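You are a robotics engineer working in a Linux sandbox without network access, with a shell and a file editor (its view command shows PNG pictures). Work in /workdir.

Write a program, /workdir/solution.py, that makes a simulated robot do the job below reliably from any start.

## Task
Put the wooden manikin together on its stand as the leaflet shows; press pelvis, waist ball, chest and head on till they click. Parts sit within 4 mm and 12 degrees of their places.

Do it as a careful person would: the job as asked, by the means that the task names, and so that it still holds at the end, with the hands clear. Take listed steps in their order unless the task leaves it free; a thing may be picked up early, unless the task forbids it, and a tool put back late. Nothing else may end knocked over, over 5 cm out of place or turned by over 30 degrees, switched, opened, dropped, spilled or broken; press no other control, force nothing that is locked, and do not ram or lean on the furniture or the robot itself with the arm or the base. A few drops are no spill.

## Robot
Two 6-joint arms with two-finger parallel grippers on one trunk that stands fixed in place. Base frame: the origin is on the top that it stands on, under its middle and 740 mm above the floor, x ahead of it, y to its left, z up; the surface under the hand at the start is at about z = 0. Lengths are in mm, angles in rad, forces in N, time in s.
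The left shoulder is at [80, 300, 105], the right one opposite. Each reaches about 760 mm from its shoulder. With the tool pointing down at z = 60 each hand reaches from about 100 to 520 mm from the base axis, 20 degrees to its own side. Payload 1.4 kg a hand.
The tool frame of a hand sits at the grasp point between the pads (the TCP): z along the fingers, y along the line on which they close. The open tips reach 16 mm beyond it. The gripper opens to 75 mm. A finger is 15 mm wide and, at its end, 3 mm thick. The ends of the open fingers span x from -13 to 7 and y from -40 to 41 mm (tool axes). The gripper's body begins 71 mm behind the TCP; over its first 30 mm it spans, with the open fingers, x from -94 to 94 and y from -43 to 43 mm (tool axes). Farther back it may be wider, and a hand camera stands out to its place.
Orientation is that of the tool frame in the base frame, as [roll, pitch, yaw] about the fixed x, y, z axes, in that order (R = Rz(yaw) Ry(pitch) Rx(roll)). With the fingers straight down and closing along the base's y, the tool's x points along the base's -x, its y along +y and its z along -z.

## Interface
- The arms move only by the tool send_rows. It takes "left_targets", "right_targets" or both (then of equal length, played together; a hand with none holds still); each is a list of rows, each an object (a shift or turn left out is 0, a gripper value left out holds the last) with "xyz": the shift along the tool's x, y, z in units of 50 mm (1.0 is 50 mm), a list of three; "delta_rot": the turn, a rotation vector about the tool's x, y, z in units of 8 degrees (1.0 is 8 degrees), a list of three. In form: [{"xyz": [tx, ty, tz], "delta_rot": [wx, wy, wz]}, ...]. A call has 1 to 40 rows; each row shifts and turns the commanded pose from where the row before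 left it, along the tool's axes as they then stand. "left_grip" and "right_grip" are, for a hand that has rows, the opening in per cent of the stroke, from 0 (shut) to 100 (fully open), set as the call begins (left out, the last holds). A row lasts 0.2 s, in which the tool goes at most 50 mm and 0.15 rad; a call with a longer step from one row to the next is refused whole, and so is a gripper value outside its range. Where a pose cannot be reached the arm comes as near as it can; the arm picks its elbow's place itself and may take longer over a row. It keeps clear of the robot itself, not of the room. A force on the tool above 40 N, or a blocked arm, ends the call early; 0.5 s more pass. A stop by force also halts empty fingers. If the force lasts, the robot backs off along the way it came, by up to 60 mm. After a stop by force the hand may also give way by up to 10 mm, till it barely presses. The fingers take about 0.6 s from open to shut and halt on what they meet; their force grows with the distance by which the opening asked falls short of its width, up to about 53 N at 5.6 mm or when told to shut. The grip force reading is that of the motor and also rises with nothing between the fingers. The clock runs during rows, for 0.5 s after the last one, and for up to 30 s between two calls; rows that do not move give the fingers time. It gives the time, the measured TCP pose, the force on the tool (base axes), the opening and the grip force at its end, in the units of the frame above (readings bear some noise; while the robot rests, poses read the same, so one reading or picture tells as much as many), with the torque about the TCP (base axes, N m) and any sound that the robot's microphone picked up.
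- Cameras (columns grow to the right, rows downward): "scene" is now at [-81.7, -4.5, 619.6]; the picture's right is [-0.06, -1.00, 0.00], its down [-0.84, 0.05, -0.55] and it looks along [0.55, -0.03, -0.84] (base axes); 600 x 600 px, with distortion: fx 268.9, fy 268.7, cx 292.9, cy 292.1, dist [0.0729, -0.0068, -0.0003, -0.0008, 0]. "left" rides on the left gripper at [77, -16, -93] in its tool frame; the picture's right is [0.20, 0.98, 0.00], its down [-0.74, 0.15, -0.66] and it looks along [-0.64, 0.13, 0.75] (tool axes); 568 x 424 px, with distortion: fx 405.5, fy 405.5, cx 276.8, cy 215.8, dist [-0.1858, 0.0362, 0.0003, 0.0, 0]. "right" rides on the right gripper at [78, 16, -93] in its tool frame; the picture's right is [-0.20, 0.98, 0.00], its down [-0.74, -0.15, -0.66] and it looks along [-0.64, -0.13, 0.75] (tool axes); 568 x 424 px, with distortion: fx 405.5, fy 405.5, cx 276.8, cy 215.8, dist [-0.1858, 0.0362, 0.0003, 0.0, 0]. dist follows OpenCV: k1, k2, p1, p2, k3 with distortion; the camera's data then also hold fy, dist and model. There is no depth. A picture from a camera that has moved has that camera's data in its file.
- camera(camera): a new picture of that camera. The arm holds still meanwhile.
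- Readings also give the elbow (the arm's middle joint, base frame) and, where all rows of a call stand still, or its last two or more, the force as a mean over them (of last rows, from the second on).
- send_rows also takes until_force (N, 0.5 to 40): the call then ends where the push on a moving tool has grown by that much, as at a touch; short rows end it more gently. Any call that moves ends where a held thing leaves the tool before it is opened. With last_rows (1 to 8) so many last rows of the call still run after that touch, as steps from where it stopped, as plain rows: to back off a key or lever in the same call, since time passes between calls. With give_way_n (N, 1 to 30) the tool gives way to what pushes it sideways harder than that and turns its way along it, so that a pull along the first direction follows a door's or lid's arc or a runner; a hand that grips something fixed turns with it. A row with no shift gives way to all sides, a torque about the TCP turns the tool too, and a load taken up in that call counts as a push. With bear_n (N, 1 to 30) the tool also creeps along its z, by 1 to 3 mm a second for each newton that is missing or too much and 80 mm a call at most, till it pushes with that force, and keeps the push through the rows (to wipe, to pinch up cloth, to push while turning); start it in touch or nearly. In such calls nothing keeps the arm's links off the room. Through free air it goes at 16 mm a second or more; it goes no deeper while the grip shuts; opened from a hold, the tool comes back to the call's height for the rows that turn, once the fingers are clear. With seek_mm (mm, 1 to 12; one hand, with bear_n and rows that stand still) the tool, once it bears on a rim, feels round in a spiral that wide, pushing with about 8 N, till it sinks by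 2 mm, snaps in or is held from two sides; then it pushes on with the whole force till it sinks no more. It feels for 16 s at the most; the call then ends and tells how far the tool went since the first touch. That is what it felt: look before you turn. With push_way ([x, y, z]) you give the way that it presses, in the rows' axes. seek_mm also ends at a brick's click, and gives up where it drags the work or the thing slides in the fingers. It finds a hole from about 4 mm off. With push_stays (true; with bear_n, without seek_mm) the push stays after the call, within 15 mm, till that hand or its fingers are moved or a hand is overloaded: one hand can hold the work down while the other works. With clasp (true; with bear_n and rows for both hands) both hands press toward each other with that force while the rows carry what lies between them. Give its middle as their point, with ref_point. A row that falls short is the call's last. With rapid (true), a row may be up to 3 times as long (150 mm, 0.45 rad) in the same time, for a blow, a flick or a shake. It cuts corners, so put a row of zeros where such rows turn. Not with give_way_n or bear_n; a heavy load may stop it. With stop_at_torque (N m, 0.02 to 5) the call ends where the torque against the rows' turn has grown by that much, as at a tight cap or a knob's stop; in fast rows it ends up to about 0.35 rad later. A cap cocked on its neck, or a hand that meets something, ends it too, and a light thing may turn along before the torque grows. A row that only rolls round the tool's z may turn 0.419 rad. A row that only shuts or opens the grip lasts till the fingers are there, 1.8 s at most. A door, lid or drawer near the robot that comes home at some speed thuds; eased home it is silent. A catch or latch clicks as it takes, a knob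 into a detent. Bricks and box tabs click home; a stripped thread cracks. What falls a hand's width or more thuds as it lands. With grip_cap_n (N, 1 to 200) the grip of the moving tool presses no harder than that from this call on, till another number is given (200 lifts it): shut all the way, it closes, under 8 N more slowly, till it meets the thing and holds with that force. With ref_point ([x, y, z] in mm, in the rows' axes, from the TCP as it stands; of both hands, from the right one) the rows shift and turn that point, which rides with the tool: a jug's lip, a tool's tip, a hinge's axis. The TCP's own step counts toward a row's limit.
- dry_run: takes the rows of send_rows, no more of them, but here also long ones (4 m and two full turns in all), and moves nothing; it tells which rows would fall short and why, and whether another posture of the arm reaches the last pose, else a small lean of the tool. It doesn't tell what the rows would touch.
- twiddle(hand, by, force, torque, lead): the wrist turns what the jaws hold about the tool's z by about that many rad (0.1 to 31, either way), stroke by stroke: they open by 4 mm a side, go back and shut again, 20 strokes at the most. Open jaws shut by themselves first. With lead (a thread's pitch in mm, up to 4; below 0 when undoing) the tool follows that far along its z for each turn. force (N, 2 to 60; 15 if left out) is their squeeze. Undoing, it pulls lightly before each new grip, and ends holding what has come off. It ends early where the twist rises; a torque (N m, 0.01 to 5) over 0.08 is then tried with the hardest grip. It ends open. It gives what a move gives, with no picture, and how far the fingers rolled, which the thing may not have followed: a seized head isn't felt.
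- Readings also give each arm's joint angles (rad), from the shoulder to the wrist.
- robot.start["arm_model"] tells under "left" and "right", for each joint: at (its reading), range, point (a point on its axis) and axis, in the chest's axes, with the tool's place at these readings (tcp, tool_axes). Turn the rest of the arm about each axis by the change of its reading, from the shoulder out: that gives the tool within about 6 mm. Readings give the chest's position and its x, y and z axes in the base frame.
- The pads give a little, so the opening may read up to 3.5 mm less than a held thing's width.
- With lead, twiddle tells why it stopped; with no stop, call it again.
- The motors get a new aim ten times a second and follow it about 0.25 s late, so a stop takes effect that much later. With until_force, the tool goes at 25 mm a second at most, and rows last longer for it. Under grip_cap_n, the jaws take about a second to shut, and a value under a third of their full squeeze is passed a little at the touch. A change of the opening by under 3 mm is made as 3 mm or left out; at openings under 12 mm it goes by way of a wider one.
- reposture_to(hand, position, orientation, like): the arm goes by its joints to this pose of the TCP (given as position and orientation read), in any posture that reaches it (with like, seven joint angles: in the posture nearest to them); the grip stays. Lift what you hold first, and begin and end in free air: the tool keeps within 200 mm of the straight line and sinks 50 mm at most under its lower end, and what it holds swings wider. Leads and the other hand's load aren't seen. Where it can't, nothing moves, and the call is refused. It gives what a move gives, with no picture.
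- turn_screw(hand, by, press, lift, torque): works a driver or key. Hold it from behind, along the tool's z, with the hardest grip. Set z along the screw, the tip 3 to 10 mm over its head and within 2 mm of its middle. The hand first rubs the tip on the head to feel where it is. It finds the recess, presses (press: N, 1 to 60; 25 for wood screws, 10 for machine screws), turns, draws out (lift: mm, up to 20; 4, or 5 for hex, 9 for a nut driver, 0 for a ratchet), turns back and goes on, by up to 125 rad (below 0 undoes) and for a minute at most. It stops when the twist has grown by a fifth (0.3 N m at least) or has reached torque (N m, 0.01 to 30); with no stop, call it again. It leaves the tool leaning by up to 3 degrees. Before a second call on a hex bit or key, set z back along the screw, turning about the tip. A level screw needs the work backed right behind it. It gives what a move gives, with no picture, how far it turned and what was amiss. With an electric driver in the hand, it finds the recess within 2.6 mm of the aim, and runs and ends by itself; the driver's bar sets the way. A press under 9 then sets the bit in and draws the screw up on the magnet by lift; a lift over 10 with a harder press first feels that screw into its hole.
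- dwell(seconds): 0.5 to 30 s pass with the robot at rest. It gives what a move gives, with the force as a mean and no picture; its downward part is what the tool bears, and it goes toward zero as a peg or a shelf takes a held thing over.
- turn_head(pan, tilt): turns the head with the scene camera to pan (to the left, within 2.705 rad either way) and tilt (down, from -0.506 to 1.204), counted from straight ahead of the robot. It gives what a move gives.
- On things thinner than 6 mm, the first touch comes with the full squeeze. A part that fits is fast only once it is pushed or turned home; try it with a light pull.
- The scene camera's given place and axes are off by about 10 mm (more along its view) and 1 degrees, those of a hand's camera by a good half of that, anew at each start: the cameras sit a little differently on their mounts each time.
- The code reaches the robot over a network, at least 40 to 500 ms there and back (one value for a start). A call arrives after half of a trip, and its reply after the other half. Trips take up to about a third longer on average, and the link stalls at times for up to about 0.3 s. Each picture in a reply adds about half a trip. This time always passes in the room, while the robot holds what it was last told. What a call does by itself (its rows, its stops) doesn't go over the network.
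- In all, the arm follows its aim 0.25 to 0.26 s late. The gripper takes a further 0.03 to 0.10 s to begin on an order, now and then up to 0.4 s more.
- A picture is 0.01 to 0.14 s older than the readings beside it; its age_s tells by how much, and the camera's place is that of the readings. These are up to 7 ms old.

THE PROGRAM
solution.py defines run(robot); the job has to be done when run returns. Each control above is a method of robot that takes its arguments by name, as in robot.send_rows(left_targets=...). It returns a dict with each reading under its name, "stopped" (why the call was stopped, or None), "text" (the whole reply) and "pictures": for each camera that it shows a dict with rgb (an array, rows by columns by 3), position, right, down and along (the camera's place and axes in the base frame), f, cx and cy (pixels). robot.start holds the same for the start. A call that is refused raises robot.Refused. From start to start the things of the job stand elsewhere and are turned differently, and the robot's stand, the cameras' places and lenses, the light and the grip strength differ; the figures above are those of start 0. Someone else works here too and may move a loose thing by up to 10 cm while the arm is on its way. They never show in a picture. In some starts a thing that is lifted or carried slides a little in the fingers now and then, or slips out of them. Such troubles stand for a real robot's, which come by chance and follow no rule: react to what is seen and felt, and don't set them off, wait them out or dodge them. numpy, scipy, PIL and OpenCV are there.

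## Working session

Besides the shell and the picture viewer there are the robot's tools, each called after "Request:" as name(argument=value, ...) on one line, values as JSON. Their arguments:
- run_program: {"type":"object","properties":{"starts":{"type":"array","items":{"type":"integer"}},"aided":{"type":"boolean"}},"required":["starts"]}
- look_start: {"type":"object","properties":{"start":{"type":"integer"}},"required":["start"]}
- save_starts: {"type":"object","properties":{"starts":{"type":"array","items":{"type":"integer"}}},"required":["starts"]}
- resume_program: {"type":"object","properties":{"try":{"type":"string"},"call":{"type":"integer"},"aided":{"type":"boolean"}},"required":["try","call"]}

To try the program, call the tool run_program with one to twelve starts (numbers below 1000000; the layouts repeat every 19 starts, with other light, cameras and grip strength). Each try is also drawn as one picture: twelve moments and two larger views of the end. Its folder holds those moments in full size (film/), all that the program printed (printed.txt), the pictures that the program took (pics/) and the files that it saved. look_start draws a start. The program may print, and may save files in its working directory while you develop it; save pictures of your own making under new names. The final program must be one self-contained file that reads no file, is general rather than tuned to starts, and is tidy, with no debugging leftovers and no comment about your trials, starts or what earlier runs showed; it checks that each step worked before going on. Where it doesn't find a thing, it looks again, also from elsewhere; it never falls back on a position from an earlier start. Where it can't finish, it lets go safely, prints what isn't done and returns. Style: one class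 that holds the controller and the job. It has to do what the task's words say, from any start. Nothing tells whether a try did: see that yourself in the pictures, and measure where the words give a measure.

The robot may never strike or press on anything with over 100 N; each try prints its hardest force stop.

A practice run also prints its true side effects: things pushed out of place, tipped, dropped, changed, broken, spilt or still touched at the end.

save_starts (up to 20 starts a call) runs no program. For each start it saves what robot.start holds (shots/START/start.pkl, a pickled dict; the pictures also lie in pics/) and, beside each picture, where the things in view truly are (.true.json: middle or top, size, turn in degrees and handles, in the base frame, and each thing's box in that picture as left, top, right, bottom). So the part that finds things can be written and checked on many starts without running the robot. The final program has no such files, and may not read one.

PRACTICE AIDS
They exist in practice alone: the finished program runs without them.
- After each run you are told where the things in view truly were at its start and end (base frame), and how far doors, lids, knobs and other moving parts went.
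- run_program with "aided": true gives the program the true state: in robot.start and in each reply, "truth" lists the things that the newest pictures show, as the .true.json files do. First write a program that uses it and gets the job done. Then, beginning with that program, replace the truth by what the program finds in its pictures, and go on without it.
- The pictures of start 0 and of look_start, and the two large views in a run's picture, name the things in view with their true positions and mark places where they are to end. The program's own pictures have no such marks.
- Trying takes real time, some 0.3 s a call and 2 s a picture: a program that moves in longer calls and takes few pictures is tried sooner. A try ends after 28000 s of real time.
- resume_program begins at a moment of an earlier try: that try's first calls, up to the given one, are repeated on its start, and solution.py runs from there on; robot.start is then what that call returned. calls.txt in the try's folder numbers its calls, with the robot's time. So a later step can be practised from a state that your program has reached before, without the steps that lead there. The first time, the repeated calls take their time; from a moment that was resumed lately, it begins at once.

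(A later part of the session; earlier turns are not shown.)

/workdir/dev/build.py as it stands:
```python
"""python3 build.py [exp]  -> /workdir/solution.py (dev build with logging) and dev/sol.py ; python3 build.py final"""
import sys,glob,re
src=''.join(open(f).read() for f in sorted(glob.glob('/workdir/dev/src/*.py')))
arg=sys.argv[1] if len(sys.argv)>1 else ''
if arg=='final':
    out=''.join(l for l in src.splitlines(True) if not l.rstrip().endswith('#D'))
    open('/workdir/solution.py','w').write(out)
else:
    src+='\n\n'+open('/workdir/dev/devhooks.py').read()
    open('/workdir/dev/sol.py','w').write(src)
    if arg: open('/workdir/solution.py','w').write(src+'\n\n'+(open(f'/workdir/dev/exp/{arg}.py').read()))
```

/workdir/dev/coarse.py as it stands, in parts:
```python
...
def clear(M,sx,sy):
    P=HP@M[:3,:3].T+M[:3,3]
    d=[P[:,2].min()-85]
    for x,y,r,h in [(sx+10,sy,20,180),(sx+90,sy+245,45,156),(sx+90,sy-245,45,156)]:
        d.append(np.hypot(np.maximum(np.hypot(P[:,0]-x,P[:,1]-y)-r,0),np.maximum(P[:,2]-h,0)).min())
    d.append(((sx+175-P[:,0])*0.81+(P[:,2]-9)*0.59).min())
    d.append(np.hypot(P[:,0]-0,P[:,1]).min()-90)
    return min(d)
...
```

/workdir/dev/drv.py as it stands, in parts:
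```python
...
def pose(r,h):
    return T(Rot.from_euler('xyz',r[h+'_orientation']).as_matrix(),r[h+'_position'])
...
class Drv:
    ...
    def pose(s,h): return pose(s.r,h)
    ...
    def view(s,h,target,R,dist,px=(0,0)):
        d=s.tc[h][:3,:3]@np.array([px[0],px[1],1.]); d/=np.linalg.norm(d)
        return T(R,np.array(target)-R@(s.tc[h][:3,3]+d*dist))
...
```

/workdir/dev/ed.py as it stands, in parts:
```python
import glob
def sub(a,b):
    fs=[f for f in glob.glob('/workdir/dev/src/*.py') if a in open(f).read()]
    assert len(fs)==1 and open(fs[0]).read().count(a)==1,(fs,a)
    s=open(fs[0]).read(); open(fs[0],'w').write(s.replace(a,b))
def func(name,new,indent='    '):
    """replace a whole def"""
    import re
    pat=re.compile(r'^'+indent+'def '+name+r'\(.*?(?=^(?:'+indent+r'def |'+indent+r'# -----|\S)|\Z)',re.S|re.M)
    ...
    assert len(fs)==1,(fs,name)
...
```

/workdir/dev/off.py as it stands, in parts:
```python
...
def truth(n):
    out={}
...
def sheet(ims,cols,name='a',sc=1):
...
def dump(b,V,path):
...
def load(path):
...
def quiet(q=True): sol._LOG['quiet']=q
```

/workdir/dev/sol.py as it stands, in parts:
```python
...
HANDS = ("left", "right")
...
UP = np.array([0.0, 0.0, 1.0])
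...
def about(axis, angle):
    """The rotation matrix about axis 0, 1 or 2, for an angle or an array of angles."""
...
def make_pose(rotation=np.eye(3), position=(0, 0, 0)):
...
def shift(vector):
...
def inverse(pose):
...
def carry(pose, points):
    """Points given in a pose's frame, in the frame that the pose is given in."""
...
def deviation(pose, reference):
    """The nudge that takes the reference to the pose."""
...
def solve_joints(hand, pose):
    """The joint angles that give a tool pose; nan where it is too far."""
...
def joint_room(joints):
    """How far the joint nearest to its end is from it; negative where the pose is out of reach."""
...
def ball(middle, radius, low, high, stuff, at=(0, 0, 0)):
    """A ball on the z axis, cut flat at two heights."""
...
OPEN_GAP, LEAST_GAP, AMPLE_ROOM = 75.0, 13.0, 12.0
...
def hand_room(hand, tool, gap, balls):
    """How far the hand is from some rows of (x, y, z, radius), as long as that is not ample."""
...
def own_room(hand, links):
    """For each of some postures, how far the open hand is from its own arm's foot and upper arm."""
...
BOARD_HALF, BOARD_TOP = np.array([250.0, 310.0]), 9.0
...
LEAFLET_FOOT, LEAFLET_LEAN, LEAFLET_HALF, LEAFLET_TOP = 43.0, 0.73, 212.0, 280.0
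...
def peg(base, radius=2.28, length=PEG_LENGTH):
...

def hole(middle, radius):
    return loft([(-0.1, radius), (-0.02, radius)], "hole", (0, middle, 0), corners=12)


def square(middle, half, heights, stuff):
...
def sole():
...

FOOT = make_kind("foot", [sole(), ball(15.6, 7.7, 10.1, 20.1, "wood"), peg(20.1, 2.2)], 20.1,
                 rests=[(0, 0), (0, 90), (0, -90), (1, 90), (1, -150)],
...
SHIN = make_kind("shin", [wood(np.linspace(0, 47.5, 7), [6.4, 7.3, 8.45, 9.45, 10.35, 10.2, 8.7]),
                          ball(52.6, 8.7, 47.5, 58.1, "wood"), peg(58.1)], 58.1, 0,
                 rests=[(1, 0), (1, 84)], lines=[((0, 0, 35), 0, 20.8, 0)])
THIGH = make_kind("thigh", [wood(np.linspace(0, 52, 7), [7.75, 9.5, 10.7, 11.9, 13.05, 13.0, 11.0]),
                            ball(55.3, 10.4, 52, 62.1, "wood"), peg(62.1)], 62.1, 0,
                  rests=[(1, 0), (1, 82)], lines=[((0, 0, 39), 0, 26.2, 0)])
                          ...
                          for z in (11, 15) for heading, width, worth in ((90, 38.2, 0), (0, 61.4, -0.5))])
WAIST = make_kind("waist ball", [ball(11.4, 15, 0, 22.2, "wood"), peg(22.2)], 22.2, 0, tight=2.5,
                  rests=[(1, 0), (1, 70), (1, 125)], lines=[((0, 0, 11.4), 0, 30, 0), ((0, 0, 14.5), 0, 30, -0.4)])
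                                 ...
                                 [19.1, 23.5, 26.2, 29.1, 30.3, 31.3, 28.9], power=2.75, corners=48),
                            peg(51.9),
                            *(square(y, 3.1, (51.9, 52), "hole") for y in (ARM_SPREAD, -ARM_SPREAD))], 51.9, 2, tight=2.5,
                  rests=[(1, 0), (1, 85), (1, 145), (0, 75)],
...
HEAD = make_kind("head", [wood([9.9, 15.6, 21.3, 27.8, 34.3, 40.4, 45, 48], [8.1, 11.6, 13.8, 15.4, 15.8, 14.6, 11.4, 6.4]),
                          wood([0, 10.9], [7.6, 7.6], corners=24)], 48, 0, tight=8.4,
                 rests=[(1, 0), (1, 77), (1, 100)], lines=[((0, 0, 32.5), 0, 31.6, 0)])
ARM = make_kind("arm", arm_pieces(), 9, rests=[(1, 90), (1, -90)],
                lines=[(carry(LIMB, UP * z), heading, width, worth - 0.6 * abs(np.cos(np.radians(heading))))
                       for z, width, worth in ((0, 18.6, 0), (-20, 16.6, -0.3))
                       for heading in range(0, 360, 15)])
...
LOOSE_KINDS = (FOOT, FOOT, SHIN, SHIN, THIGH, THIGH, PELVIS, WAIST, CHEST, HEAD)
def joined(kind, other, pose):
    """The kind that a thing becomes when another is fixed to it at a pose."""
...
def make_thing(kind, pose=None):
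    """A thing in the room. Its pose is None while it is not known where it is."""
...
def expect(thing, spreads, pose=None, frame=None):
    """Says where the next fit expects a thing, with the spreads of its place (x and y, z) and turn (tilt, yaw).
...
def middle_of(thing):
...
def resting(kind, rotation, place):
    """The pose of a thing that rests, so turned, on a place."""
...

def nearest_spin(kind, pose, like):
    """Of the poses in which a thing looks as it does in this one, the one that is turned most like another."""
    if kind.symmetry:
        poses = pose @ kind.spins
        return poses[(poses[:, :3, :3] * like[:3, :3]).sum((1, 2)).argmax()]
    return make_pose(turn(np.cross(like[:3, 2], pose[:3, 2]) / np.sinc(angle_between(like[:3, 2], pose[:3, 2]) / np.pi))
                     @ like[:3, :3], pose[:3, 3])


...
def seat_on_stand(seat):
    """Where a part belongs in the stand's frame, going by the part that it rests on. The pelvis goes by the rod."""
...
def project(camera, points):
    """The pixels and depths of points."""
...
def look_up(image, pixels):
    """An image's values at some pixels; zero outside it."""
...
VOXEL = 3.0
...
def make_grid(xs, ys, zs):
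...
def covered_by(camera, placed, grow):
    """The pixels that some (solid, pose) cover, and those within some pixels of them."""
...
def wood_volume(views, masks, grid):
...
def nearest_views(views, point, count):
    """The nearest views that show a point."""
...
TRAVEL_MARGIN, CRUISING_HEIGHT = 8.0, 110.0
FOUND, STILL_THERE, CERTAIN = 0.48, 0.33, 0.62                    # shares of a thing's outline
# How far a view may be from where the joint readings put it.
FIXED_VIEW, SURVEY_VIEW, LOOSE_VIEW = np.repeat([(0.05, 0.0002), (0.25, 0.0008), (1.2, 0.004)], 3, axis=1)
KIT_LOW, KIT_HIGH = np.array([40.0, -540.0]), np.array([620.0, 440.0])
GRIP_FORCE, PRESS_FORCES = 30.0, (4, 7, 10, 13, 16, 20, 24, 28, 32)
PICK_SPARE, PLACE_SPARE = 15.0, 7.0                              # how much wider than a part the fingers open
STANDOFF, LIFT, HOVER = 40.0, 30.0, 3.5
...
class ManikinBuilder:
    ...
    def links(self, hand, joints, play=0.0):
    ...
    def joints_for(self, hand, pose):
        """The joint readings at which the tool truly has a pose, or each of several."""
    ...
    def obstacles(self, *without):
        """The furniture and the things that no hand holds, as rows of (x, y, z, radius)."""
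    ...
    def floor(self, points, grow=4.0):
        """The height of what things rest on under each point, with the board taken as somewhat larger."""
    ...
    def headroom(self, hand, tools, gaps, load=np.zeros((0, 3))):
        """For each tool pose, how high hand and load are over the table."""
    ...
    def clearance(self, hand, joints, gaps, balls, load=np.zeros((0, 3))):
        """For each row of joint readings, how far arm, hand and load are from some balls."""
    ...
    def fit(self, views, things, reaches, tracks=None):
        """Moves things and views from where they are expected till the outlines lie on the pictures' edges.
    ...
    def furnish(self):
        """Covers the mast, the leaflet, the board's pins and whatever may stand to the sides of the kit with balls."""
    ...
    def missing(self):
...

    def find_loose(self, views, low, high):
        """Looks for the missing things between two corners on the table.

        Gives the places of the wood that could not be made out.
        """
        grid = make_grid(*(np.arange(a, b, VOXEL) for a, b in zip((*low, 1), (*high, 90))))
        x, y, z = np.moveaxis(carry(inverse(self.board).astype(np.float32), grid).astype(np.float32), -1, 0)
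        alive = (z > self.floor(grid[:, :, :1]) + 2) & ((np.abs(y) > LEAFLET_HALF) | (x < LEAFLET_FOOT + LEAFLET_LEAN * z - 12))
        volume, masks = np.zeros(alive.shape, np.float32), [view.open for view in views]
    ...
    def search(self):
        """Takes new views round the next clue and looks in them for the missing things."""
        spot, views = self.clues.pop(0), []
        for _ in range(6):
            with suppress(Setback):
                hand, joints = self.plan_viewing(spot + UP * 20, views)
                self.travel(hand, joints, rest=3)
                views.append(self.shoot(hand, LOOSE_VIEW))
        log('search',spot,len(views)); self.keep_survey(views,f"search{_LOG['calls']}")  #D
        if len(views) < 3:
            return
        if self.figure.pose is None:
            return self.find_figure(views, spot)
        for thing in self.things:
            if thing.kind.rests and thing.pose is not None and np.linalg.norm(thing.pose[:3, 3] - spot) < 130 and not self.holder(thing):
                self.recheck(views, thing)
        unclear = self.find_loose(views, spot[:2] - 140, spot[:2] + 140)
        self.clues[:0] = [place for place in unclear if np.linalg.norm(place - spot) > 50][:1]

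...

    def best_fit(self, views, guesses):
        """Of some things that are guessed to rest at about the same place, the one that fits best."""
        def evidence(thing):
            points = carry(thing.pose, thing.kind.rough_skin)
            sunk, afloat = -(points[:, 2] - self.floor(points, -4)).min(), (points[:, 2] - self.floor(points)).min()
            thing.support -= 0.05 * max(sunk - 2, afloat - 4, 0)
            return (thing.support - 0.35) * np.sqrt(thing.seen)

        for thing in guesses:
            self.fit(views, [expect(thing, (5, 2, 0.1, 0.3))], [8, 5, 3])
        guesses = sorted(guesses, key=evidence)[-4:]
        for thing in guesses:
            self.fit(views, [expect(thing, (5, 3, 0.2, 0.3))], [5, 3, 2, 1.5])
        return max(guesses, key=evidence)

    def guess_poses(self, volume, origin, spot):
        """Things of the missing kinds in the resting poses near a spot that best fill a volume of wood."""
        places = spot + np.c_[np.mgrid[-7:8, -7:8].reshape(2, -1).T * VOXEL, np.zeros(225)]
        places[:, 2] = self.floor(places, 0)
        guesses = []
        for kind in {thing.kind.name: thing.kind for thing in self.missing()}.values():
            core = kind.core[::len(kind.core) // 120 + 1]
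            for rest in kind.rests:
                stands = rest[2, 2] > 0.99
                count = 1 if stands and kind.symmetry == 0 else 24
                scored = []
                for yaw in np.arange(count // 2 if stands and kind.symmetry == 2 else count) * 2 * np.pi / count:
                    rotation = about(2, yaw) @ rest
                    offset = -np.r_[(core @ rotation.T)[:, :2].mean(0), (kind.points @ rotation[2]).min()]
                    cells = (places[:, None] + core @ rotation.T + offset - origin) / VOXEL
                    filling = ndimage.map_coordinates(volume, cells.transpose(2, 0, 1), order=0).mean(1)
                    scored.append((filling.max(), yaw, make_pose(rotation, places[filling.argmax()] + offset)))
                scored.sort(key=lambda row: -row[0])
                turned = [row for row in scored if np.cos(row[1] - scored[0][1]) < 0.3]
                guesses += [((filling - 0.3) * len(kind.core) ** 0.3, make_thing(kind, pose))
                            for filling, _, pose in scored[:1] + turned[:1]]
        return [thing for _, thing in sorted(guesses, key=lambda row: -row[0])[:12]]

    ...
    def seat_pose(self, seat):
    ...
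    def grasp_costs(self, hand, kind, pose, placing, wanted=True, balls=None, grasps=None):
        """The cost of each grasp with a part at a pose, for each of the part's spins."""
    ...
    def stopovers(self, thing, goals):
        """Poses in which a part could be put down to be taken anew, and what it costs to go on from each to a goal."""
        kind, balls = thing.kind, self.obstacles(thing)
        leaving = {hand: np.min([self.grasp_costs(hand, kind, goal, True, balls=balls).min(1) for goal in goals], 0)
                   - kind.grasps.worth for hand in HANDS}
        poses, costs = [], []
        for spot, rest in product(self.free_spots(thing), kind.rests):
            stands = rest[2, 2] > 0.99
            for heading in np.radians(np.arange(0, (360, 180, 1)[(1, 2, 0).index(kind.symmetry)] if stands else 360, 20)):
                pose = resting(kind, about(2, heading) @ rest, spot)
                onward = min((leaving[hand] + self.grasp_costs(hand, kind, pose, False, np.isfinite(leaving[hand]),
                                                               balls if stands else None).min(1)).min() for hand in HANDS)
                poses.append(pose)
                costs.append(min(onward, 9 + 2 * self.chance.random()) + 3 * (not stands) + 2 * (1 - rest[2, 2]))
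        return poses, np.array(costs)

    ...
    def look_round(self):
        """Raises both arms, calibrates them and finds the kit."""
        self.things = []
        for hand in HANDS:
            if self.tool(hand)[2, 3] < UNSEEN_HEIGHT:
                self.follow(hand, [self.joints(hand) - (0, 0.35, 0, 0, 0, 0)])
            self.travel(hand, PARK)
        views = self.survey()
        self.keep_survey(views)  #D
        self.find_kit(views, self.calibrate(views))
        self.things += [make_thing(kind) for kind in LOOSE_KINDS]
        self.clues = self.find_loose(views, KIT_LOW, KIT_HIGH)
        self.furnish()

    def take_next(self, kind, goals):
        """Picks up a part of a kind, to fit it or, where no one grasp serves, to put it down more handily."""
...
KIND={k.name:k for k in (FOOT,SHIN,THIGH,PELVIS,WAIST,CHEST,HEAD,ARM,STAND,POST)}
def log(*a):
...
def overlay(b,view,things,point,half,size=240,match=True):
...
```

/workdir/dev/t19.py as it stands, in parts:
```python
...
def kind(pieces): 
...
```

```bash
cd /workdir/dev; export OMP_NUM_THREADS=1 OPENBLAS_NUM_THREADS=1; python3 - <<'E'
from ed import *
func('find_loose','''
    def find_loose(self, views, middle, half):
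        """Looks for the missing things on a patch of the table. Gives the places of wood that was not made out."""
        grid = make_grid(*(np.arange(a, b, VOXEL) for a, b in zip((*middle - half, 1), (*middle + half, 90))))
        places, z = grid[:, :, :1], grid[0, 0, :, 2]
        x, y, _ = np.moveaxis(carry(inverse(self.board), places), -1, 0)
        alive = (z > self.floor(places) + 2) & ((np.abs(y) > LEAFLET_HALF) | (x < LEAFLET_FOOT + LEAFLET_LEAN * z - 12))
        likely = np.interp(np.abs(y[..., 0]), BOARD_HALF[1] + np.array([60, 110]), (1, 0.2))
        volume, masks = np.zeros(alive.shape, np.float32), [view.open for view in views]
        unclear, explained = [], [thing for thing in self.things if thing.pose is not None]
        for _ in range(25):
            if explained:
                placed = [(piece, thing.pose) for thing in explained for piece in thing.kind.pieces if piece.stuff != "black"]
                masks = [mask * (1 - covered_by(view.prior, placed, 3)) for view, mask in zip(views, masks)]
                volume[alive] = wood_volume(views, masks, grid[alive])
                alive, explained = volume > 0.1, []
            mass = ndimage.gaussian_filter(np.maximum(volume - 0.4, 0).sum(2), 2) * likely
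            if mass.max() < 0.3 or not self.missing():
                break
            spot = grid[np.unravel_index(mass.argmax(), mass.shape)][0]
            best = self.best_fit(nearest_views(views, spot + UP * 20, 7), self.guess_poses(volume, grid[0, 0, 0], spot))
            log('  blob',spot[:2],float(mass.max()),best.kind.name,float(best.support),best.seen)  #D
            if best.support > FOUND:
                explained = [next(thing for thing in self.missing() if thing.kind is best.kind)]
                explained[0].pose = best.pose
            else:
                likely *= np.linalg.norm(grid[:, :, 0] - spot, axis=-1) > (20 if best.support > 0.25 else 35)
                unclear += [spot] * int(best.support > 0.25)
        return unclear
''')
sub('self.find_loose(views, spot[:2] - 140, spot[:2] + 140)','self.find_loose(views, spot[:2], np.array([140, 140]))')
sub('self.find_loose(views, KIT_LOW, KIT_HIGH)','self.find_loose(views, carry(self.board, (-140, 0, 0))[:2], np.array([280, 420]))')
sub('KIT_LOW, KIT_HIGH = np.array([40.0, -540.0]), np.array([620.0, 440.0])\n','')
E
python3 build.py main; cat > t27.py <<'E'
from off import *
import resource
cv2.setNumThreads(1); L=[]
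sol.log=lambda *a:L.append(a)
ns=[int(a) for a in sys.argv[1].split(',')]
for n in ns:
    b,V=load(f'/workdir/tmp/kit_{n}.pkl'); L.clear(); t0=time.time()
    b.things += [make_thing(kind) for kind in LOOSE_KINDS]
    b.clues=b.find_loose(V, carry(b.board, (-140, 0, 0))[:2], np.array([280, 420])); b.furnish()
    T=truth(n); A=[t['centre'] for t in T if t['name']=='manikin arm']; off=np.r_[b.figure.pose[:2,3]-(np.mean(A,0)[:2]-[90,5]),0]
    out=[]
    for t in T:
        if t['name'][8:] in KIND and t['name'][8:] not in('arm','stand'):
            c=[f for f in b.things if f.pose is not None and f.kind.name==t['name'][8:] and np.linalg.norm(middle_of(f)-off-t['centre'])<20]
            if not c: out.append(('MISS',t['name'][8:],t['centre'],t['tilt']))
            elif abs(np.degrees(np.arccos(c[0].pose[2,2]))-t['tilt'])>5: out.append(('TILT',t['name'][8:],t['tilt'],round(np.degrees(np.arccos(c[0].pose[2,2])))))
    print(n,round(time.time()-t0),'s',[t.kind.name for t in b.missing()],out,'low',[(a[1].round().tolist(),round(a[2],1),a[3],round(a[4],2)) for a in L if a[4]<0.58],resource.getrusage(0).ru_maxrss//1000,flush=True)
    dump(b,[],f'/workdir/tmp/lay_{n}.pkl'); del b,V
E
cat > par.sh <<'E'
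#!/bin/bash
export OMP_NUM_THREADS=1 OPENBLAS_NUM_THREADS=1
s=$1; shift
python3 $s ${A:-0,2,4,6,8,10,12,14,16,18} "$@" > /workdir/tmp/o0.txt 2>&1 &
python3 $s ${B:-1,3,5,7,9,11,13,15,17} "$@" > /workdir/tmp/o1.txt 2>&1; wait
cat /workdir/tmp/o[01].txt | sed 's/np.float64//g; s/np.float32//g; s/array//g' | sort -s -n -k1,1 | cut -c1-${W:-330}
E
chmod +x par.sh; ./par.sh t27.py
```

```text
0 8 s [] [] low [([530.0, -208.0], 2.6, 'foot', 0.07)] 606
1 7 s [] [] low [] 605
2 7 s [] [] low [([191.0, 165.0], 7.3, 'thigh', 0.57)] 608
3 7 s [] [('TILT', 'waist ball', 125, 135)] low [] 611
4 8 s [] [] low [([534.0, -301.0], 2.6, 'foot', 0.03)] 608
5 8 s [] [] low [([269.0, 142.0], 8.2, 'thigh', 0.56), ([452.0, -77.0], 3.9, 'foot', 0.39), ([542.0, -203.0], 2.7, 'foot', 0.04)] 611
6 8 s [] [] low [([536.0, -196.0], 2.9, 'foot', 0.08)] 626
7 7 s [] [] low [] 611
8 8 s [] [('TILT', 'foot', 0, 156), ('TILT', 'foot', 24, 14)] low [([272.0, 215.0], 3.7, 'foot', 0.57), ([443.0, 26.0], 3.5, 'foot', 0.54), ([497.0, -244.0], 2.3, 'waist ball', 0.05)] 626
9 7 s [] [] low [([524.0, -349.0], 2.3, 'foot', 0.07)] 611
10 7 s [] [] low [([284.0, 226.0], 6.8, 'shin', 0.55)] 626
11 7 s [] [('TILT', 'waist ball', 0, 86)] low [] 611
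12 7 s [] [] low [([242.0, 177.0], 7.3, 'shin', 0.56), ([365.0, 186.0], 6.1, 'shin', 0.58), ([527.0, -198.0], 2.7, 'foot', 0.08)] 626
13 7 s [] [('TILT', 'waist ball', 0, 50)] low [] 611
14 7 s [] [] low [([532.0, -209.0], 2.7, 'foot', 0.08)] 626
15 7 s [] [] low [] 619
16 8 s [] [('TILT', 'foot', 0, 158)] low [([459.0, 101.0], 4.0, 'foot', 0.5), ([534.0, -244.0], 2.9, 'foot', 0.1)] 626
17 7 s [] [] low [([254.0, 222.0], 7.2, 'shin', 0.5), ([170.0, 27.0], 4.9, 'shin', 0.55), ([302.0, 297.0], 2.5, 'foot', 0.51)] 619
18 8 s [] [('TILT', 'chest', 83, 139)] low [([186.0, -285.0], 10.6, 'chest', 0.42), ([195.0, -303.0], 8.5, 'chest', 0.48)] 626
```

```bash
cd /workdir/dev; export OMP_NUM_THREADS=1 OPENBLAS_NUM_THREADS=1; cat > t28.py <<'E'
from off import *
quiet(); ims=[]
for n,name,near in ((8,'foot',(443,26)),(16,'foot',(459,101)),(11,'waist ball',(170,-240)),(13,'waist ball',(0,0)),(18,'chest',(190,-297)),(3,'waist ball',(0,0))):
    b,V=load(f'/workdir/tmp/kit_{n}.pkl'); b,_=load(f'/workdir/tmp/lay_{n}.pkl')
    t=min([t for t in b.things if t.kind.name==name],key=lambda t:np.linalg.norm(t.pose[:2,3]-near))
    c=middle_of(t); vs=nearest_views(V,c,7); print(n,c,[round(np.linalg.norm(v.pose[:3,3]-c)) for v in vs])
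    ims+=[overlay(b,v,[t],c,t.kind.radius*1.3,150) for v in vs]+[np.zeros((150,150,3),np.uint8)]*(7-len(vs))
sheet(ims,7)
E
python3 t28.py
```

```text
8 [445.65  24.8   12.01] [358, 432, 362, 400, 436, 402, 465]
16 [463.77  99.19  13.09] [417, 348, 406, 408, 444, 488, 442]
11 [ 168.35 -242.4    12.21] [421, 448, 501, 473, 666, 606]
13 [ 137.45 -134.02   15.42] [370, 392, 397, 398, 455, 444, 418]
18 [ 185.77 -293.04   26.79] [335, 370, 474, 519, 473, 500, 625]
3 [ 163.9  -121.97   11.55] [360, 378, 368, 393, 401, 435, 440]
```

View /workdir/tmp/a.png

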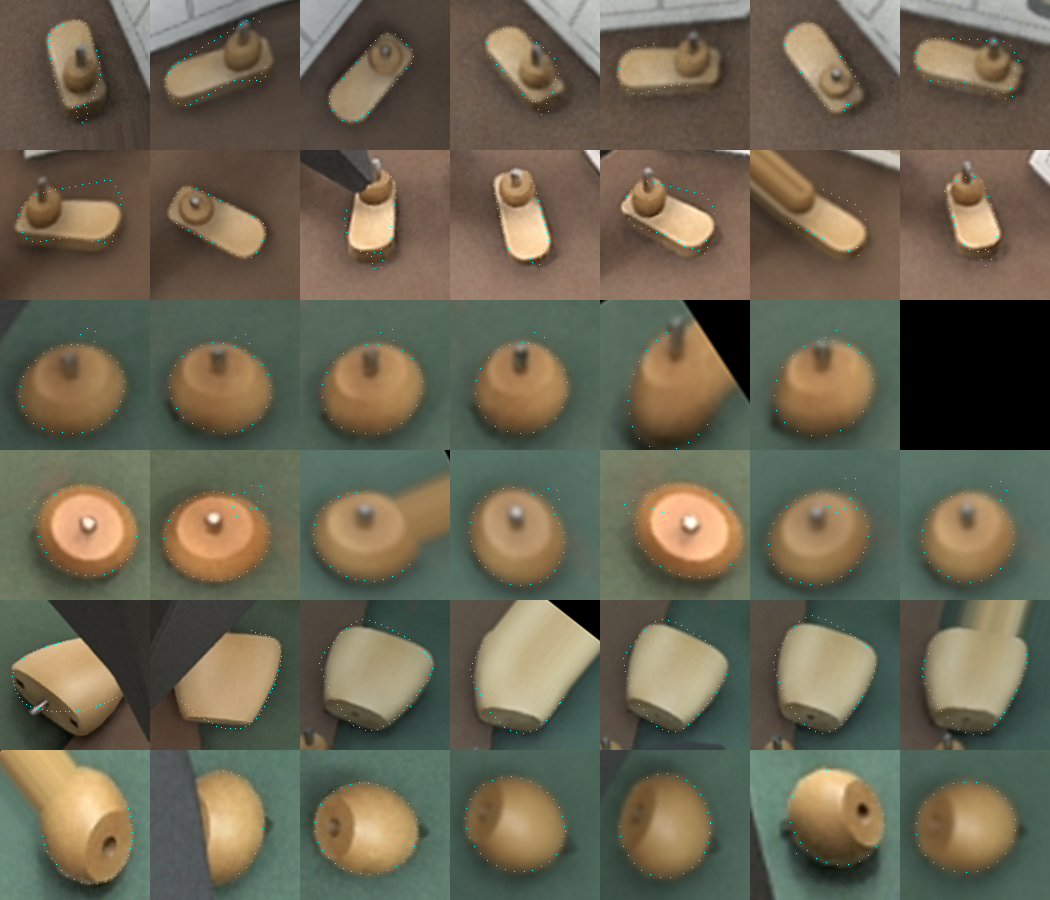

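```bash
cd /workdir/dev; export OMP_NUM_THREADS=1 OPENBLAS_NUM_THREADS=1; cat > t29.py <<'E'
from off import *
quiet()
for n,name,near in ((8,'foot',(443,26)),(16,'foot',(459,101)),(11,'waist ball',(170,-240)),(13,'waist ball',(0,0)),(18,'chest',(190,-297))):
    b,V=load(f'/workdir/tmp/kit_{n}.pkl'); b,_=load(f'/workdir/tmp/lay_{n}.pkl')
    t=min([t for t in b.things if t.kind.name==name],key=lambda t:np.linalg.norm(t.pose[:2,3]-near))
    c=middle_of(t); vs=nearest_views(V,c,7); t.pose=None; k=t.kind; R=[]; t0=time.time()
    for rest in k.rests:
        for yaw in np.arange(8)*np.pi/4:
            g=make_thing(k,resting(k,about(2,yaw)@rest,np.r_[c[:2],b.floor(c)]))
            b.fit(vs,[expect(g,(5,2,0.1,0.3))],[8,5,3]); s1=g.support; b.fit(vs,[expect(g,(5,3,0.2,0.3))],[5,3,2,1.5])
            R.append((round(g.support,2),round(s1,2),g.seen,round(np.degrees(np.arccos(rest[2,2]))),round(np.degrees(np.arccos(g.pose[2,2])))))
    print(n,name,round(time.time()-t0,1),str(sorted(R)[::-1][:7]).replace('np.float64',''))
E
python3 t29.py
```

```text
8 foot 2.3 [((0.7), (0.69), 261, 0, 1), ((0.7), (0.4), 261, 0, 1), ((0.6), (0.26), 256, 0, 17), ((0.57), (0.52), 230, 150, 157), ((0.55), (0.23), 255, 0, 22), ((0.54), (0.48), 238, 150, 156), ((0.53), (0.3), 228, 150, 153)]
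16 foot 2.7 [((0.71), (0.71), 237, 0, 1), ((0.71), (0.65), 237, 0, 1), ((0.58), (0.45), 219, 150, 162), ((0.55), (0.44), 214, 150, 159), ((0.53), (0.5), 249, 0, 6), ((0.51), (0.49), 249, 0, 5), ((0.51), (0.41), 216, 150, 158)]
11 waist ball 1.0 [((0.84), (0.83), 138, 125, 127), ((0.82), (0.82), 142, 125, 130), ((0.82), (0.82), 139, 125, 132), ((0.8), (0.79), 172, 0, 2), ((0.8), (0.79), 172, 0, 2), ((0.8), (0.79), 172, 0, 2), ((0.8), (0.79), 172, 0, 2)]
13 waist ball 1.1 [((0.88), (0.86), 205, 125, 136), ((0.88), (0.85), 203, 125, 135), ((0.86), (0.84), 207, 125, 135), ((0.86), (0.84), 207, 125, 133), ((0.86), (0.8), 212, 125, 141), ((0.83), (0.82), 248, 0, 1), ((0.83), (0.82), 248, 0, 1)]
18 chest 2.1 [((0.89), (0.85), 320, 85, 83), ((0.89), (0.33), 320, 85, 83), ((0.54), (0.46), 287, 145, 142), ((0.54), (0.42), 285, 145, 147), ((0.52), (0.41), 372, 0, 34), ((0.52), (0.41), 372, 0, 34), ((0.51), (0.4), 376, 0, 31)]
```

```bash
cd /workdir/dev; export OMP_NUM_THREADS=1 OPENBLAS_NUM_THREADS=1; python3 - <<'E'
from ed import *
sub('def hole(middle, radius):','def hole(middle=0.0, radius=2.7):')
sub('[sole(), ball(15.6, 7.7, 10.1, 20.1, "wood"), peg(20.1, 2.2)]','[sole(), ball(15.6, 7.7, 10.1, 20.1, "wood"), peg(20.1, 2.2), square(0, 3.3, (-0.1, -0.02), "hole")]')
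sub('peg(58.1)]','peg(58.1), hole()]'); sub('peg(62.1)]','peg(62.1), hole()]'); sub('peg(22.2)]','peg(22.2), hole()]')
sub('''                            peg(51.9),
''','''                            peg(51.9), hole(),
''')
sub('[7.6, 7.6], corners=24)]','[7.6, 7.6], corners=24), hole()]')
sub('return (thing.support - 0.35) * np.sqrt(thing.seen)','return (thing.support - 0.45) * thing.seen if thing.support > 0.45 else thing.support - 1')
sub('''            best = self.best_fit(nearest_views(views, spot + UP * 20, 7), self.guess_poses(volume, grid[0, 0, 0], spot))
''','''            near = nearest_views(views, spot + UP * 20, 7)
            best = self.best_fit(near, self.guess_poses(volume, grid[0, 0, 0], spot))
            if best.support > 0.25:
                place = np.r_[middle_of(best)[:2], self.floor(middle_of(best), 0)]
                best = self.best_fit(near, [best] + [make_thing(best.kind, resting(best.kind, rotation, place))
                                                     for rest in best.kind.rests for rotation in headings(best.kind, rest, 12)])
''')
sub('''                stands = rest[2, 2] > 0.99
                count = 1 if stands and kind.symmetry == 0 else 24
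                scored = []
                for yaw in np.arange(count // 2 if stands and kind.symmetry == 2 else count) * 2 * np.pi / count:
                    rotation = about(2, yaw) @ rest
''','''                scored = []
                for rotation in headings(kind, rest, 24):
''')
sub('scored.append((filling.max(), yaw, make_pose(rotation, places[filling.argmax()] + offset)))','scored.append((filling.max(), make_pose(rotation, places[filling.argmax()] + offset)))')
sub('turned = [row for row in scored if np.cos(row[1] - scored[0][1]) < 0.3]','turned = [row for row in scored if np.linalg.norm(deviation(row[1], scored[0][1])[3:]) > 1.25]')
sub('for filling, _, pose in scored[:1] + turned[:1]]','for filling, pose in scored[:1] + turned[:1]]')
sub('''def nearest_spin(''','''def headings(kind, rest, count):
    """A resting thing turned about the vertical in so many steps, less those in which it looks the same."""
    different = (1, count, count // 2)[kind.symmetry] if rest[2, 2] > 0.99 else count
    return about(2, np.arange(different) * 2 * np.pi / count) @ rest


def nearest_spin(''')
sub('''            for heading in np.radians(np.arange(0, (360, 180, 1)[(1, 2, 0).index(kind.symmetry)] if stands else 360, 20)):
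                pose = resting(kind, about(2, heading) @ rest, spot)
''','''            for rotation in headings(kind, rest, 18):
                pose = resting(kind, rotation, spot)
''')
E
python3 build.py main; ./par.sh t27.py
```

```text
0 19 s [] [] low [([530.0, -208.0], 2.6, 'foot', 0.08)] 615
1 17 s [] [] low [] 606
2 18 s [] [] low [([191.0, 165.0], 7.3, 'thigh', 0.57)] 615
3 19 s [] [('TILT', 'waist ball', 125, 135)] low [] 610
4 18 s [] [] low [([534.0, -301.0], 2.6, 'foot', 0.06)] 625
5 18 s [] [] low [([269.0, 142.0], 8.2, 'thigh', 0.57)] 610
6 19 s [] [] low [([536.0, -196.0], 2.9, 'foot', 0.08)] 625
7 18 s [] [] low [] 610
8 19 s [] [] low [([497.0, -244.0], 2.3, 'waist ball', 0.05)] 625
9 18 s [] [] low [([524.0, -349.0], 2.3, 'foot', 0.07)] 610
10 18 s [] [] low [([284.0, 226.0], 6.8, 'shin', 0.55)] 625
11 19 s [] [] low [] 623
12 20 s [] [] low [([242.0, 177.0], 7.3, 'shin', 0.56), ([527.0, -198.0], 2.7, 'foot', 0.08)] 625
13 20 s [] [] low [] 628
14 18 s [] [] low [([532.0, -209.0], 2.7, 'foot', 0.08)] 625
15 20 s [] [] low [] 628
16 19 s [] [] low [([534.0, -244.0], 2.9, 'foot', 0.1)] 625
17 19 s [] [] low [([254.0, 222.0], 7.2, 'shin', 0.51), ([170.0, 27.0], 4.9, 'shin', 0.56), ([302.0, 297.0], 2.5, 'foot', 0.51)] 628
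18 26 s [] [] low [([186.0, -285.0], 10.6, 'pelvis', 0.4), ([195.0, -303.0], 8.5, 'pelvis', 0.41), ([177.0, -267.0], 8.1, 'pelvis', 0.47), ([174.0, -303.0], 8.0, 'pelvis', 0.45)] 625
```

```bash
cd /workdir/dev; export OMP_NUM_THREADS=1 OPENBLAS_NUM_THREADS=1; python3 - <<'E'
from ed import *
sub('''            near = nearest_views(views, spot + UP * 20, 7)
            best = self.best_fit(near, self.guess_poses(volume, grid[0, 0, 0], spot))
            if best.support > 0.25:
                place = np.r_[middle_of(best)[:2], self.floor(middle_of(best), 0)]
                best = self.best_fit(near, [best] + [make_thing(best.kind, resting(best.kind, rotation, place))
                                                     for rest in best.kind.rests for rotation in headings(best.kind, rest, 12)])
''','''            best = self.identify(nearest_views(views, spot + UP * 20, 7), self.guess_poses(volume, grid[0, 0, 0], spot))
''')
sub('''    def best_fit(self''','''    def identify(self, views, guesses):
        """The best of some guesses, or a better thing at its place in any way that it can rest."""
        best = self.best_fit(views, guesses)
        place = np.r_[middle_of(best)[:2], self.floor(middle_of(best), 0)]
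        kinds = [] if best.support < DOUBTFUL else [best.kind] if best.support > CERTAIN else self.missing_kinds()
        return self.best_fit(views, [best] + [make_thing(kind, resting(kind, rotation, place)) for kind in kinds
                                              for rest in kind.rests for rotation in headings(kind, rest, 12)])

    def best_fit(self''')
sub('for kind in {thing.kind.name: thing.kind for thing in self.missing()}.values():','for kind in self.missing_kinds():')
sub('''    def find_loose(self''','''    def missing_kinds(self):
        return list({thing.kind.name: thing.kind for thing in self.missing()}.values())

    def find_loose(self''')
sub('(20 if best.support > 0.25 else 35)','(20 if best.support > DOUBTFUL else 35)')
sub('int(best.support > 0.25)','int(best.support > DOUBTFUL)')
sub('FOUND, STILL_THERE, CERTAIN = 0.48, 0.33, 0.62       ','DOUBTFUL, STILL_THERE, FOUND, CERTAIN = 0.25, 0.33, 0.48, 0.62')
E
python3 build.py main; A=18,2 B=17 ./par.sh t27.py
cat > t30.py <<'E'
"""dry planning of a whole job"""
from off import *
quiet(); cv2.setNumThreads(1)
def step(b):
    empty=[s for s in b.seats if s.pose is None]; seats=[s for s in empty if s.kind is empty[0].kind]; got=[]
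    b.pick=got.append; b.take_next(seats[0].kind,[b.seat_pose(s) for s in seats]); p=got[0]; del b.pick
    if p.placing:
        s=min(seats,key=lambda s:np.linalg.norm(b.seat_pose(s)-p.goal)); s.pose=seat_on_stand(s); b.things.remove(p.thing); b.figure.kind=joined(b.figure.kind,s.kind,s.pose)
    else: p.thing.pose=p.goal; p.thing.stopovers+=1
    return p,seats
for n in [int(a) for a in sys.argv[1].split(',')]:
    b,_=load(f'/workdir/tmp/lay_{n}.pkl'); out=[]; t0=time.time(); k=0
    while any(s.pose is None for s in b.seats):
        try:
            p,seats=step(b); k+=1
            out.append(f"{p.thing.kind.name[:2]}{p.hand[0].upper()}{p.cost:.0f}{'' if p.placing else '>'}")
            if p.thing.stopovers>4: raise Setback
        except Setback as e:
            s=next(s for s in b.seats if s.pose is None); t=next(t for t in b.things if t.kind is s.kind)
            out.append(f'!!{s.kind.name}'); s.pose=seat_on_stand(s); b.things.remove(t); b.figure.kind=joined(b.figure.kind,s.kind,s.pose)
    print(n,k,round(time.time()-t0),'s',' '.join(out),flush=True)
E
./par.sh t30.py
```

```text
2 20 s [] [] low [([191.0, 165.0], 7.3, 'thigh', 0.57)] 609
17 27 s [] [] low [([254.0, 222.0], 7.2, 'shin', 0.51), ([170.0, 27.0], 4.9, 'shin', 0.56), ([302.0, 297.0], 2.5, 'foot', 0.51)] 606
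18 24 s [] [] low [] 605
0 14 29 s foL3> foL1 foL4> foR2 shL0 shR1 thL0 thR1 peL2 waL2 chL2 arL3 !!arm heR7> heR2
1 13 20 s foL1 foL4> foR2 shR0 shL1 thR0 thL1 peL1 waR2 chR4> chR1 arL2 !!arm heR2
2 9 25 s foL3 foL6 shR0 shL1 thR1 thL1 peR2 waL3 !!chest arR3 !!arm !!head
3 13 32 s foR4> foL2 foL4> foR2 shR1 shL1 thL1 thR1 peL1 waR5 chR3 arL3 !!arm heR0
4 14 39 s foL3> foL1 foL4> foR2 shL1 shR2> shR1 thL1 thR1 peR2 waR5> waL2 chR1 arL2 !!arm !!head
5 13 28 s foL4> foL1 foL5> foR3 shL0 shR1 thL1 thR1 peL1 waR2 chR7> chR2 arL3 !!arm !!head
6 15 33 s foL4> foL2 foL4> foR2 shR1 shL1 thR0 thR2 peL2 waR2 chL9> chL10> chL0 arL3 !!arm heR4
7 8 26 s foL1 !!foot shR0 shL1 thR1 thR6 peL3 waR2 !!chest arL3 !!arm !!head
8 12 25 s foL1 foR9> foR7 shL1 shR1 thL1 thR1 peR3> peR1 waR2 !!chest arR3 !!arm heR1
9 16 35 s foL3> foL1 foL4> foR1 shR1 shL3 thR0 thR2 peR4> peR2 waR2 chR7> chR0 arL2 !!arm heR2> heR0
10 11 30 s foR4> foL1 foR4> foR2 shR0 !!shin thR0 thR0 peR1 waR2 !!chest arR3 !!arm heL1
11 13 19 s foL2 foL5> foR2 shL1 shR1 thL1 thR1 peR2 waL2 chR10> chR0 arL2 !!arm heR1
12 14 32 s foL4 foL10> foR7 shL1 shR1 thL1 thR1 peR1 waL2 chR7> chL10> chL1 arL3 !!arm heR0
13 14 29 s foR4> foL1 foL4> foR2 shR1 shL1 thR0 thR0 peR3 waR2 chR9> chR3 arL2 !!arm heR0
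14 14 26 s foL3> foL1 foL4> foR2 shR0 shL1 thR0 thR1 peR2 waR2 chR7> chR3 arL3 !!arm heR0
15 10 29 s foL4> foR2 !!foot shR1 shL2 thR1 thR1 peL2 waR2 chR1 arL2 !!arm !!head
16 18 34 s foL4> foR2 foL17> foL19> foL22> foL25> foL28> !!foot shR1 shL1 thL1 thR1 peL5> peL1 waL2 chR7> chL0 arL3 !!arm heR0
17 16 37 s foL5> foL2 foL9> foL6 shR1 shL1 thR1 thR1 peR2 waL2 chR5> chR1 arR4 arL4 heR3> heR1
18 19 38 s foL3> foL1 foL17> foL19> foL22> foL25> foL28> !!foot shL0 shR2 thL0 thR2 peR2 waL2 chL8> chR10> chR3 arL2 !!arm heL8> heL0
```

```bash
cd /workdir/dev; export OMP_NUM_THREADS=1 OPENBLAS_NUM_THREADS=1; cat > t31.py <<'E'
from off import *
quiet()
def why(b,h,t,pose=None,placing=False):
    k=t.kind; pose=t.pose if pose is None else pose; balls=b.obstacles(t); g=k.grasps
    tools=((pose@k.spins)[:,None]@g.poses).reshape(-1,4,4); gaps=np.tile(np.clip(g.widths+(PLACE_SPARE if placing else PICK_SPARE),LEAST_GAP,OPEN_GAP),len(k.spins))
    c=[len(tools)]; keep=np.nonzero(tools[:,2,2]<0.35)[0]; keep=keep[b.headroom(h,tools[keep],gaps[keep])>1.8]; c.append(len(keep))
    keep=keep[joint_room(solve_joints(h,tools[keep]))>0]; c.append(len(keep))
    if not len(keep): return c
    st=[tools[keep]@shift(UP*-STANDOFF*s) for s in (0,.4,1)]+[shift(UP*LIFT)@tools[keep]]
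    J=np.array([b.joints_for(h,s) for s in st]); ok=joint_room(J).min(0)>0.06; J=J[:,ok]; keep=keep[ok]; c.append(len(keep))
    if not len(keep): return c
    own=np.min([own_room(h,b.links(h,j)) for j in J],0); c.append(('own',int((own>1.5).sum())))
    def room(bl): return np.min([np.array([hand_room(h,tl,gp,bl) for tl,gp in zip(b.links(h,j)[-1],gaps[keep])]) for j in J],0)
    c.append(('furn',int((room(b.furniture)>1.5).sum()))); c.append(('things',int((room(balls[len(b.furniture):])>1.5).sum())))
    r=np.min([b.clearance(h,j,gaps[keep],balls) for j in J],0); c.append(('all',int((r>1.5).sum()),round(float(r.max()),1)))
    return c
if __name__=='__main__':
  for n,name,sel in ((2,'chest',0),(2,'head',0),(4,'head',0),(5,'head',0),(7,'foot',1),(7,'chest',0),(7,'head',0),(8,'chest',0),(10,'shin',2),(10,'chest',0),(15,'foot',2),(15,'head',0)):
    b,_=load(f'/workdir/tmp/lay_{n}.pkl'); ts=[t for t in b.things if t.kind.name==name]
    t=ts[0] if sel==0 else max(ts,key=lambda t:t.pose[0,3]) if sel==1 else min(ts,key=lambda t:t.pose[2,2])
    print(n,name,middle_of(t).round(),'rel',(middle_of(t)-b.figure.pose[:3,3]).round()[:2],'axis',t.pose[:3,2].round(1)); 
    for h in HANDS: print('    ',h[0],why(b,h,t))
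E
python3 t31.py
```

```text
2 chest [ 240. -247.   28.] rel [ -31. -259.] axis [-0.7 -0.7  0.1]
     l [960, 92, 0]
     r [960, 90, 57, 55, ('own', 19), ('furn', 35), ('things', 33), ('all', 0, 0.2)]
2 head [ 120. -268.   14.] rel [-151. -280.] axis [-0.6  0.8  0.3]
     l [7200, 125, 14, 13, ('own', 13), ('furn', 13), ('things', 13), ('all', 0, 1.2)]
     r [7200, 125, 93, 83, ('own', 0), ('furn', 48), ('things', 83), ('all', 0, -33.3)]
4 head [ 191. -386.   17.] rel [-145. -244.] axis [-0.6  0.8 -0. ]
     l [7200, 53, 0]
     r [7200, 53, 29, 26, ('own', 2), ('furn', 19), ('things', 26), ('all', 0, -7.3)]
5 head [ 416. -399.   12.] rel [  71. -354.] axis [-0.5 -0.8  0.2]
     l [7200, 100, 0]
     r [7200, 100, 94, 76, ('own', 76), ('furn', 0), ('things', 56), ('all', 0, -3.2)]
7 foot [494. 206.  25.] rel [150. 247.] axis [ 0. -0.  1.]
     l [5823, 1138, 564, 395, ('own', 395), ('furn', 315), ('things', 4), ('all', 0, -0.0)]
     r [5823, 1136, 9, 5, ('own', 5), ('furn', 5), ('things', 0), ('all', 0, -17.1)]
7 chest [ 526. -300.   27.] rel [ 183. -258.] axis [ 0.4 -0.9  0.1]
     l [960, 91, 0]
     r [960, 91, 42, 24, ('own', 24), ('furn', 0), ('things', 24), ('all', 0, -19.8)]
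7 head [ 461. -411.   13.] rel [ 117. -369.] axis [-0.8 -0.6  0.2]
     l [7200, 99, 0]
     r [7200, 98, 56, 45, ('own', 45), ('furn', 0), ('things', 44), ('all', 0, -8.7)]
8 chest [ 401. -264.   27.] rel [ 103. -175.] axis [0.3 1.  0.1]
     l [960, 87, 0]
     r [960, 86, 71, 57, ('own', 57), ('furn', 56), ('things', 0), ('all', 0, -11.1)]
10 shin [173. -45.  11.] rel [-160.  -49.] axis [-0.9 -0.4  0.1]
     l [7200, 42, 42, 39, ('own', 39), ('furn', 34), ('things', 0), ('all', 0, -2.3)]
     r [7200, 42, 22, 20, ('own', 20), ('furn', 20), ('things', 0), ('all', 0, -2.3)]
10 chest [457.  32.  27.] rel [124.  28.] axis [0.3 1.  0.1]
     l [960, 85, 34, 0]
     r [960, 86, 15, 12, ('own', 12), ('furn', 0), ('things', 12), ('all', 0, 1.1)]
15 foot [414. 200.   9.] rel [ 87. 341.] axis [ 0.1  1.  -0. ]
     l [5823, 58, 58, 58, ('own', 58), ('furn', 21), ('things', 7), ('all', 0, -9.0)]
     r [5823, 58, 0]
15 head [ 476. -400.   22.] rel [ 149. -258.] axis [-0.9  0.4  0.2]
     l [7200, 114, 0]
     r [7200, 116, 38, 32, ('own', 32), ('furn', 29), ('things', 2), ('all', 0, -7.1)]
```

```bash
cd /workdir/dev; export OMP_NUM_THREADS=1 OPENBLAS_NUM_THREADS=1; cat > t32.py <<'E'
from off import *
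ims=[]
for n in (2,5,7,8,10,15):
    b,V=load(f'/workdir/tmp/kit_{n}.pkl'); s=1.9
    X,Y=np.meshgrid(np.arange(640,0,-s),np.arange(430,-540,-s),indexing='ij'); P=np.dstack([X,Y,0*X+15]); best=np.full(X.shape,1e9); im=np.zeros(X.shape+(3,),np.uint8)
    for v in V:
        uv,z=project(v.pose,P); d=np.linalg.norm(P[...,:2]-v.pose[:2,3],axis=-1); ok=(look_up(v.open,uv)>0.99)&(z>50)&(d<best)
        im[ok]=look_up(v.rgb,uv)[ok]; best[ok]=d[ok]
    for y in (300,-300): cv2.circle(im,(int((430-y)/s),int((640-60)/s)),int(35/s),(255,0,0),1)
    cv2.putText(im,str(n),(5,20),0,.7,(255,255,0),2); ims.append(im)
sheet(ims,3)
E
python3 t32.py
```

```text
(no output)
```

View /workdir/tmp/a.png

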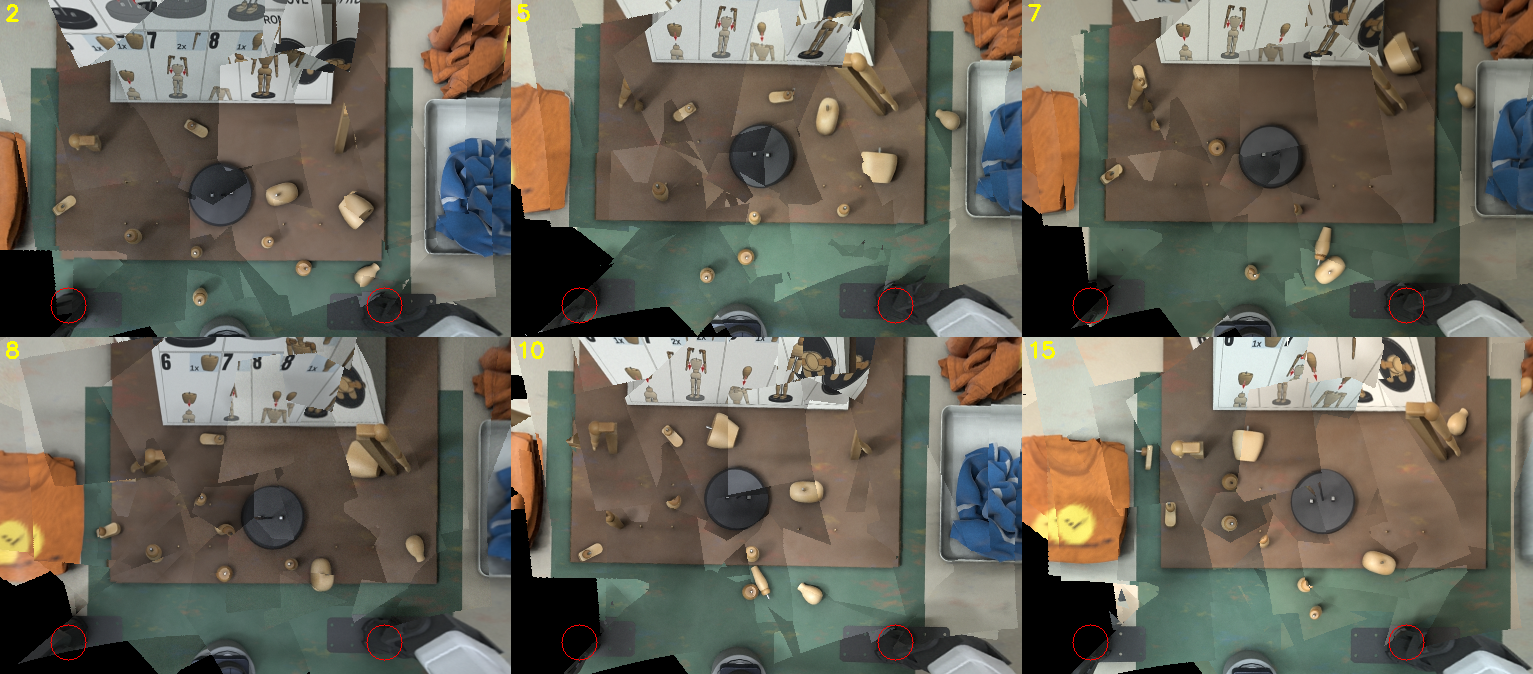

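```bash
cd /workdir/dev; export OMP_NUM_THREADS=1 OPENBLAS_NUM_THREADS=1; cat > t33.py <<'E'
from t31 import *
b,_=load('/workdir/runs/027_start14/ck_1247.pkl'); b.arms['left'].barred=[]
arm=[t for t in b.things if t.kind is ARM][0]
seat=[s for s in b.seats if s.pose is None][0]; goal=b.seat_pose(seat); balls=b.obstacles(arm); h='right'
print(why(b,h,arm),why(b,h,arm,goal,True))
g=ARM.grasps
for nm,pose,pl in(('take',arm.pose,False),('leave',goal,True)):
  for bl in (None,balls):
    c=b.grasp_costs(h,ARM,pose,pl,balls=bl)[:,0]; k=np.isfinite(c); T=(pose@g.poses[k])
    hd=np.degrees(np.arctan2(T[:,1,2],T[:,0,2])); dip=np.degrees(-np.arcsin(T[:,2,2])); D={}
    for a,d,w,up in zip(hd,dip,g.widths[k],T[:,2,0]): D.setdefault((round(w),int(round(a/15)*15),'up' if up>0 else 'dn'),[]).append(round(d))
    print(nm,bl is not None,{k:(min(v),max(v)) for k,v in sorted(D.items())})
E
python3 t33.py
```

```text
[2213, 1076, 299, 89, ('own', 89), ('furn', 63), ('things', 52), ('all', 44, 4.9)] [2213, 1521, 285, 153, ('own', 153), ('furn', 153), ('things', 81), ('all', 81, 8.5)]
take False {(17, 15, 'dn'): (6, 6), (17, 30, 'dn'): (0, 6), (17, 45, 'dn'): (-1, 11), (17, 60, 'dn'): (11, 11), (17, 60, 'up'): (11, 59), (17, 75, 'up'): (29, 59), (19, 75, 'dn'): (47, 47), (19, 75, 'up'): (35, 71)}
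take True {(17, 60, 'up'): (47, 53), (17, 75, 'up'): (35, 59), (19, 75, 'dn'): (47, 47), (19, 75, 'up'): (35, 71)}
leave False {(17, 15, 'dn'): (-12, 6), (17, 30, 'dn'): (-18, 6), (17, 45, 'dn'): (-18, 12), (17, 60, 'dn'): (-18, 12), (17, 75, 'dn'): (-12, 18), (17, 90, 'dn'): (12, 24), (17, 90, 'up'): (30, 48), (19, 60, 'dn'): (-18, -12), (19, 75, 'dn'): (-12, 48), (19, 90, 'dn'): (6, 36), (19, 90, 'up'): (36, 42)}
leave True {(17, 45, 'dn'): (-18, 6), (17, 60, 'dn'): (-18, 12), (17, 75, 'dn'): (-12, 18), (17, 90, 'dn'): (12, 24), (17, 90, 'up'): (30, 48), (19, 75, 'dn'): (-12, 48), (19, 90, 'dn'): (6, 36), (19, 90, 'up'): (36, 42)}
```

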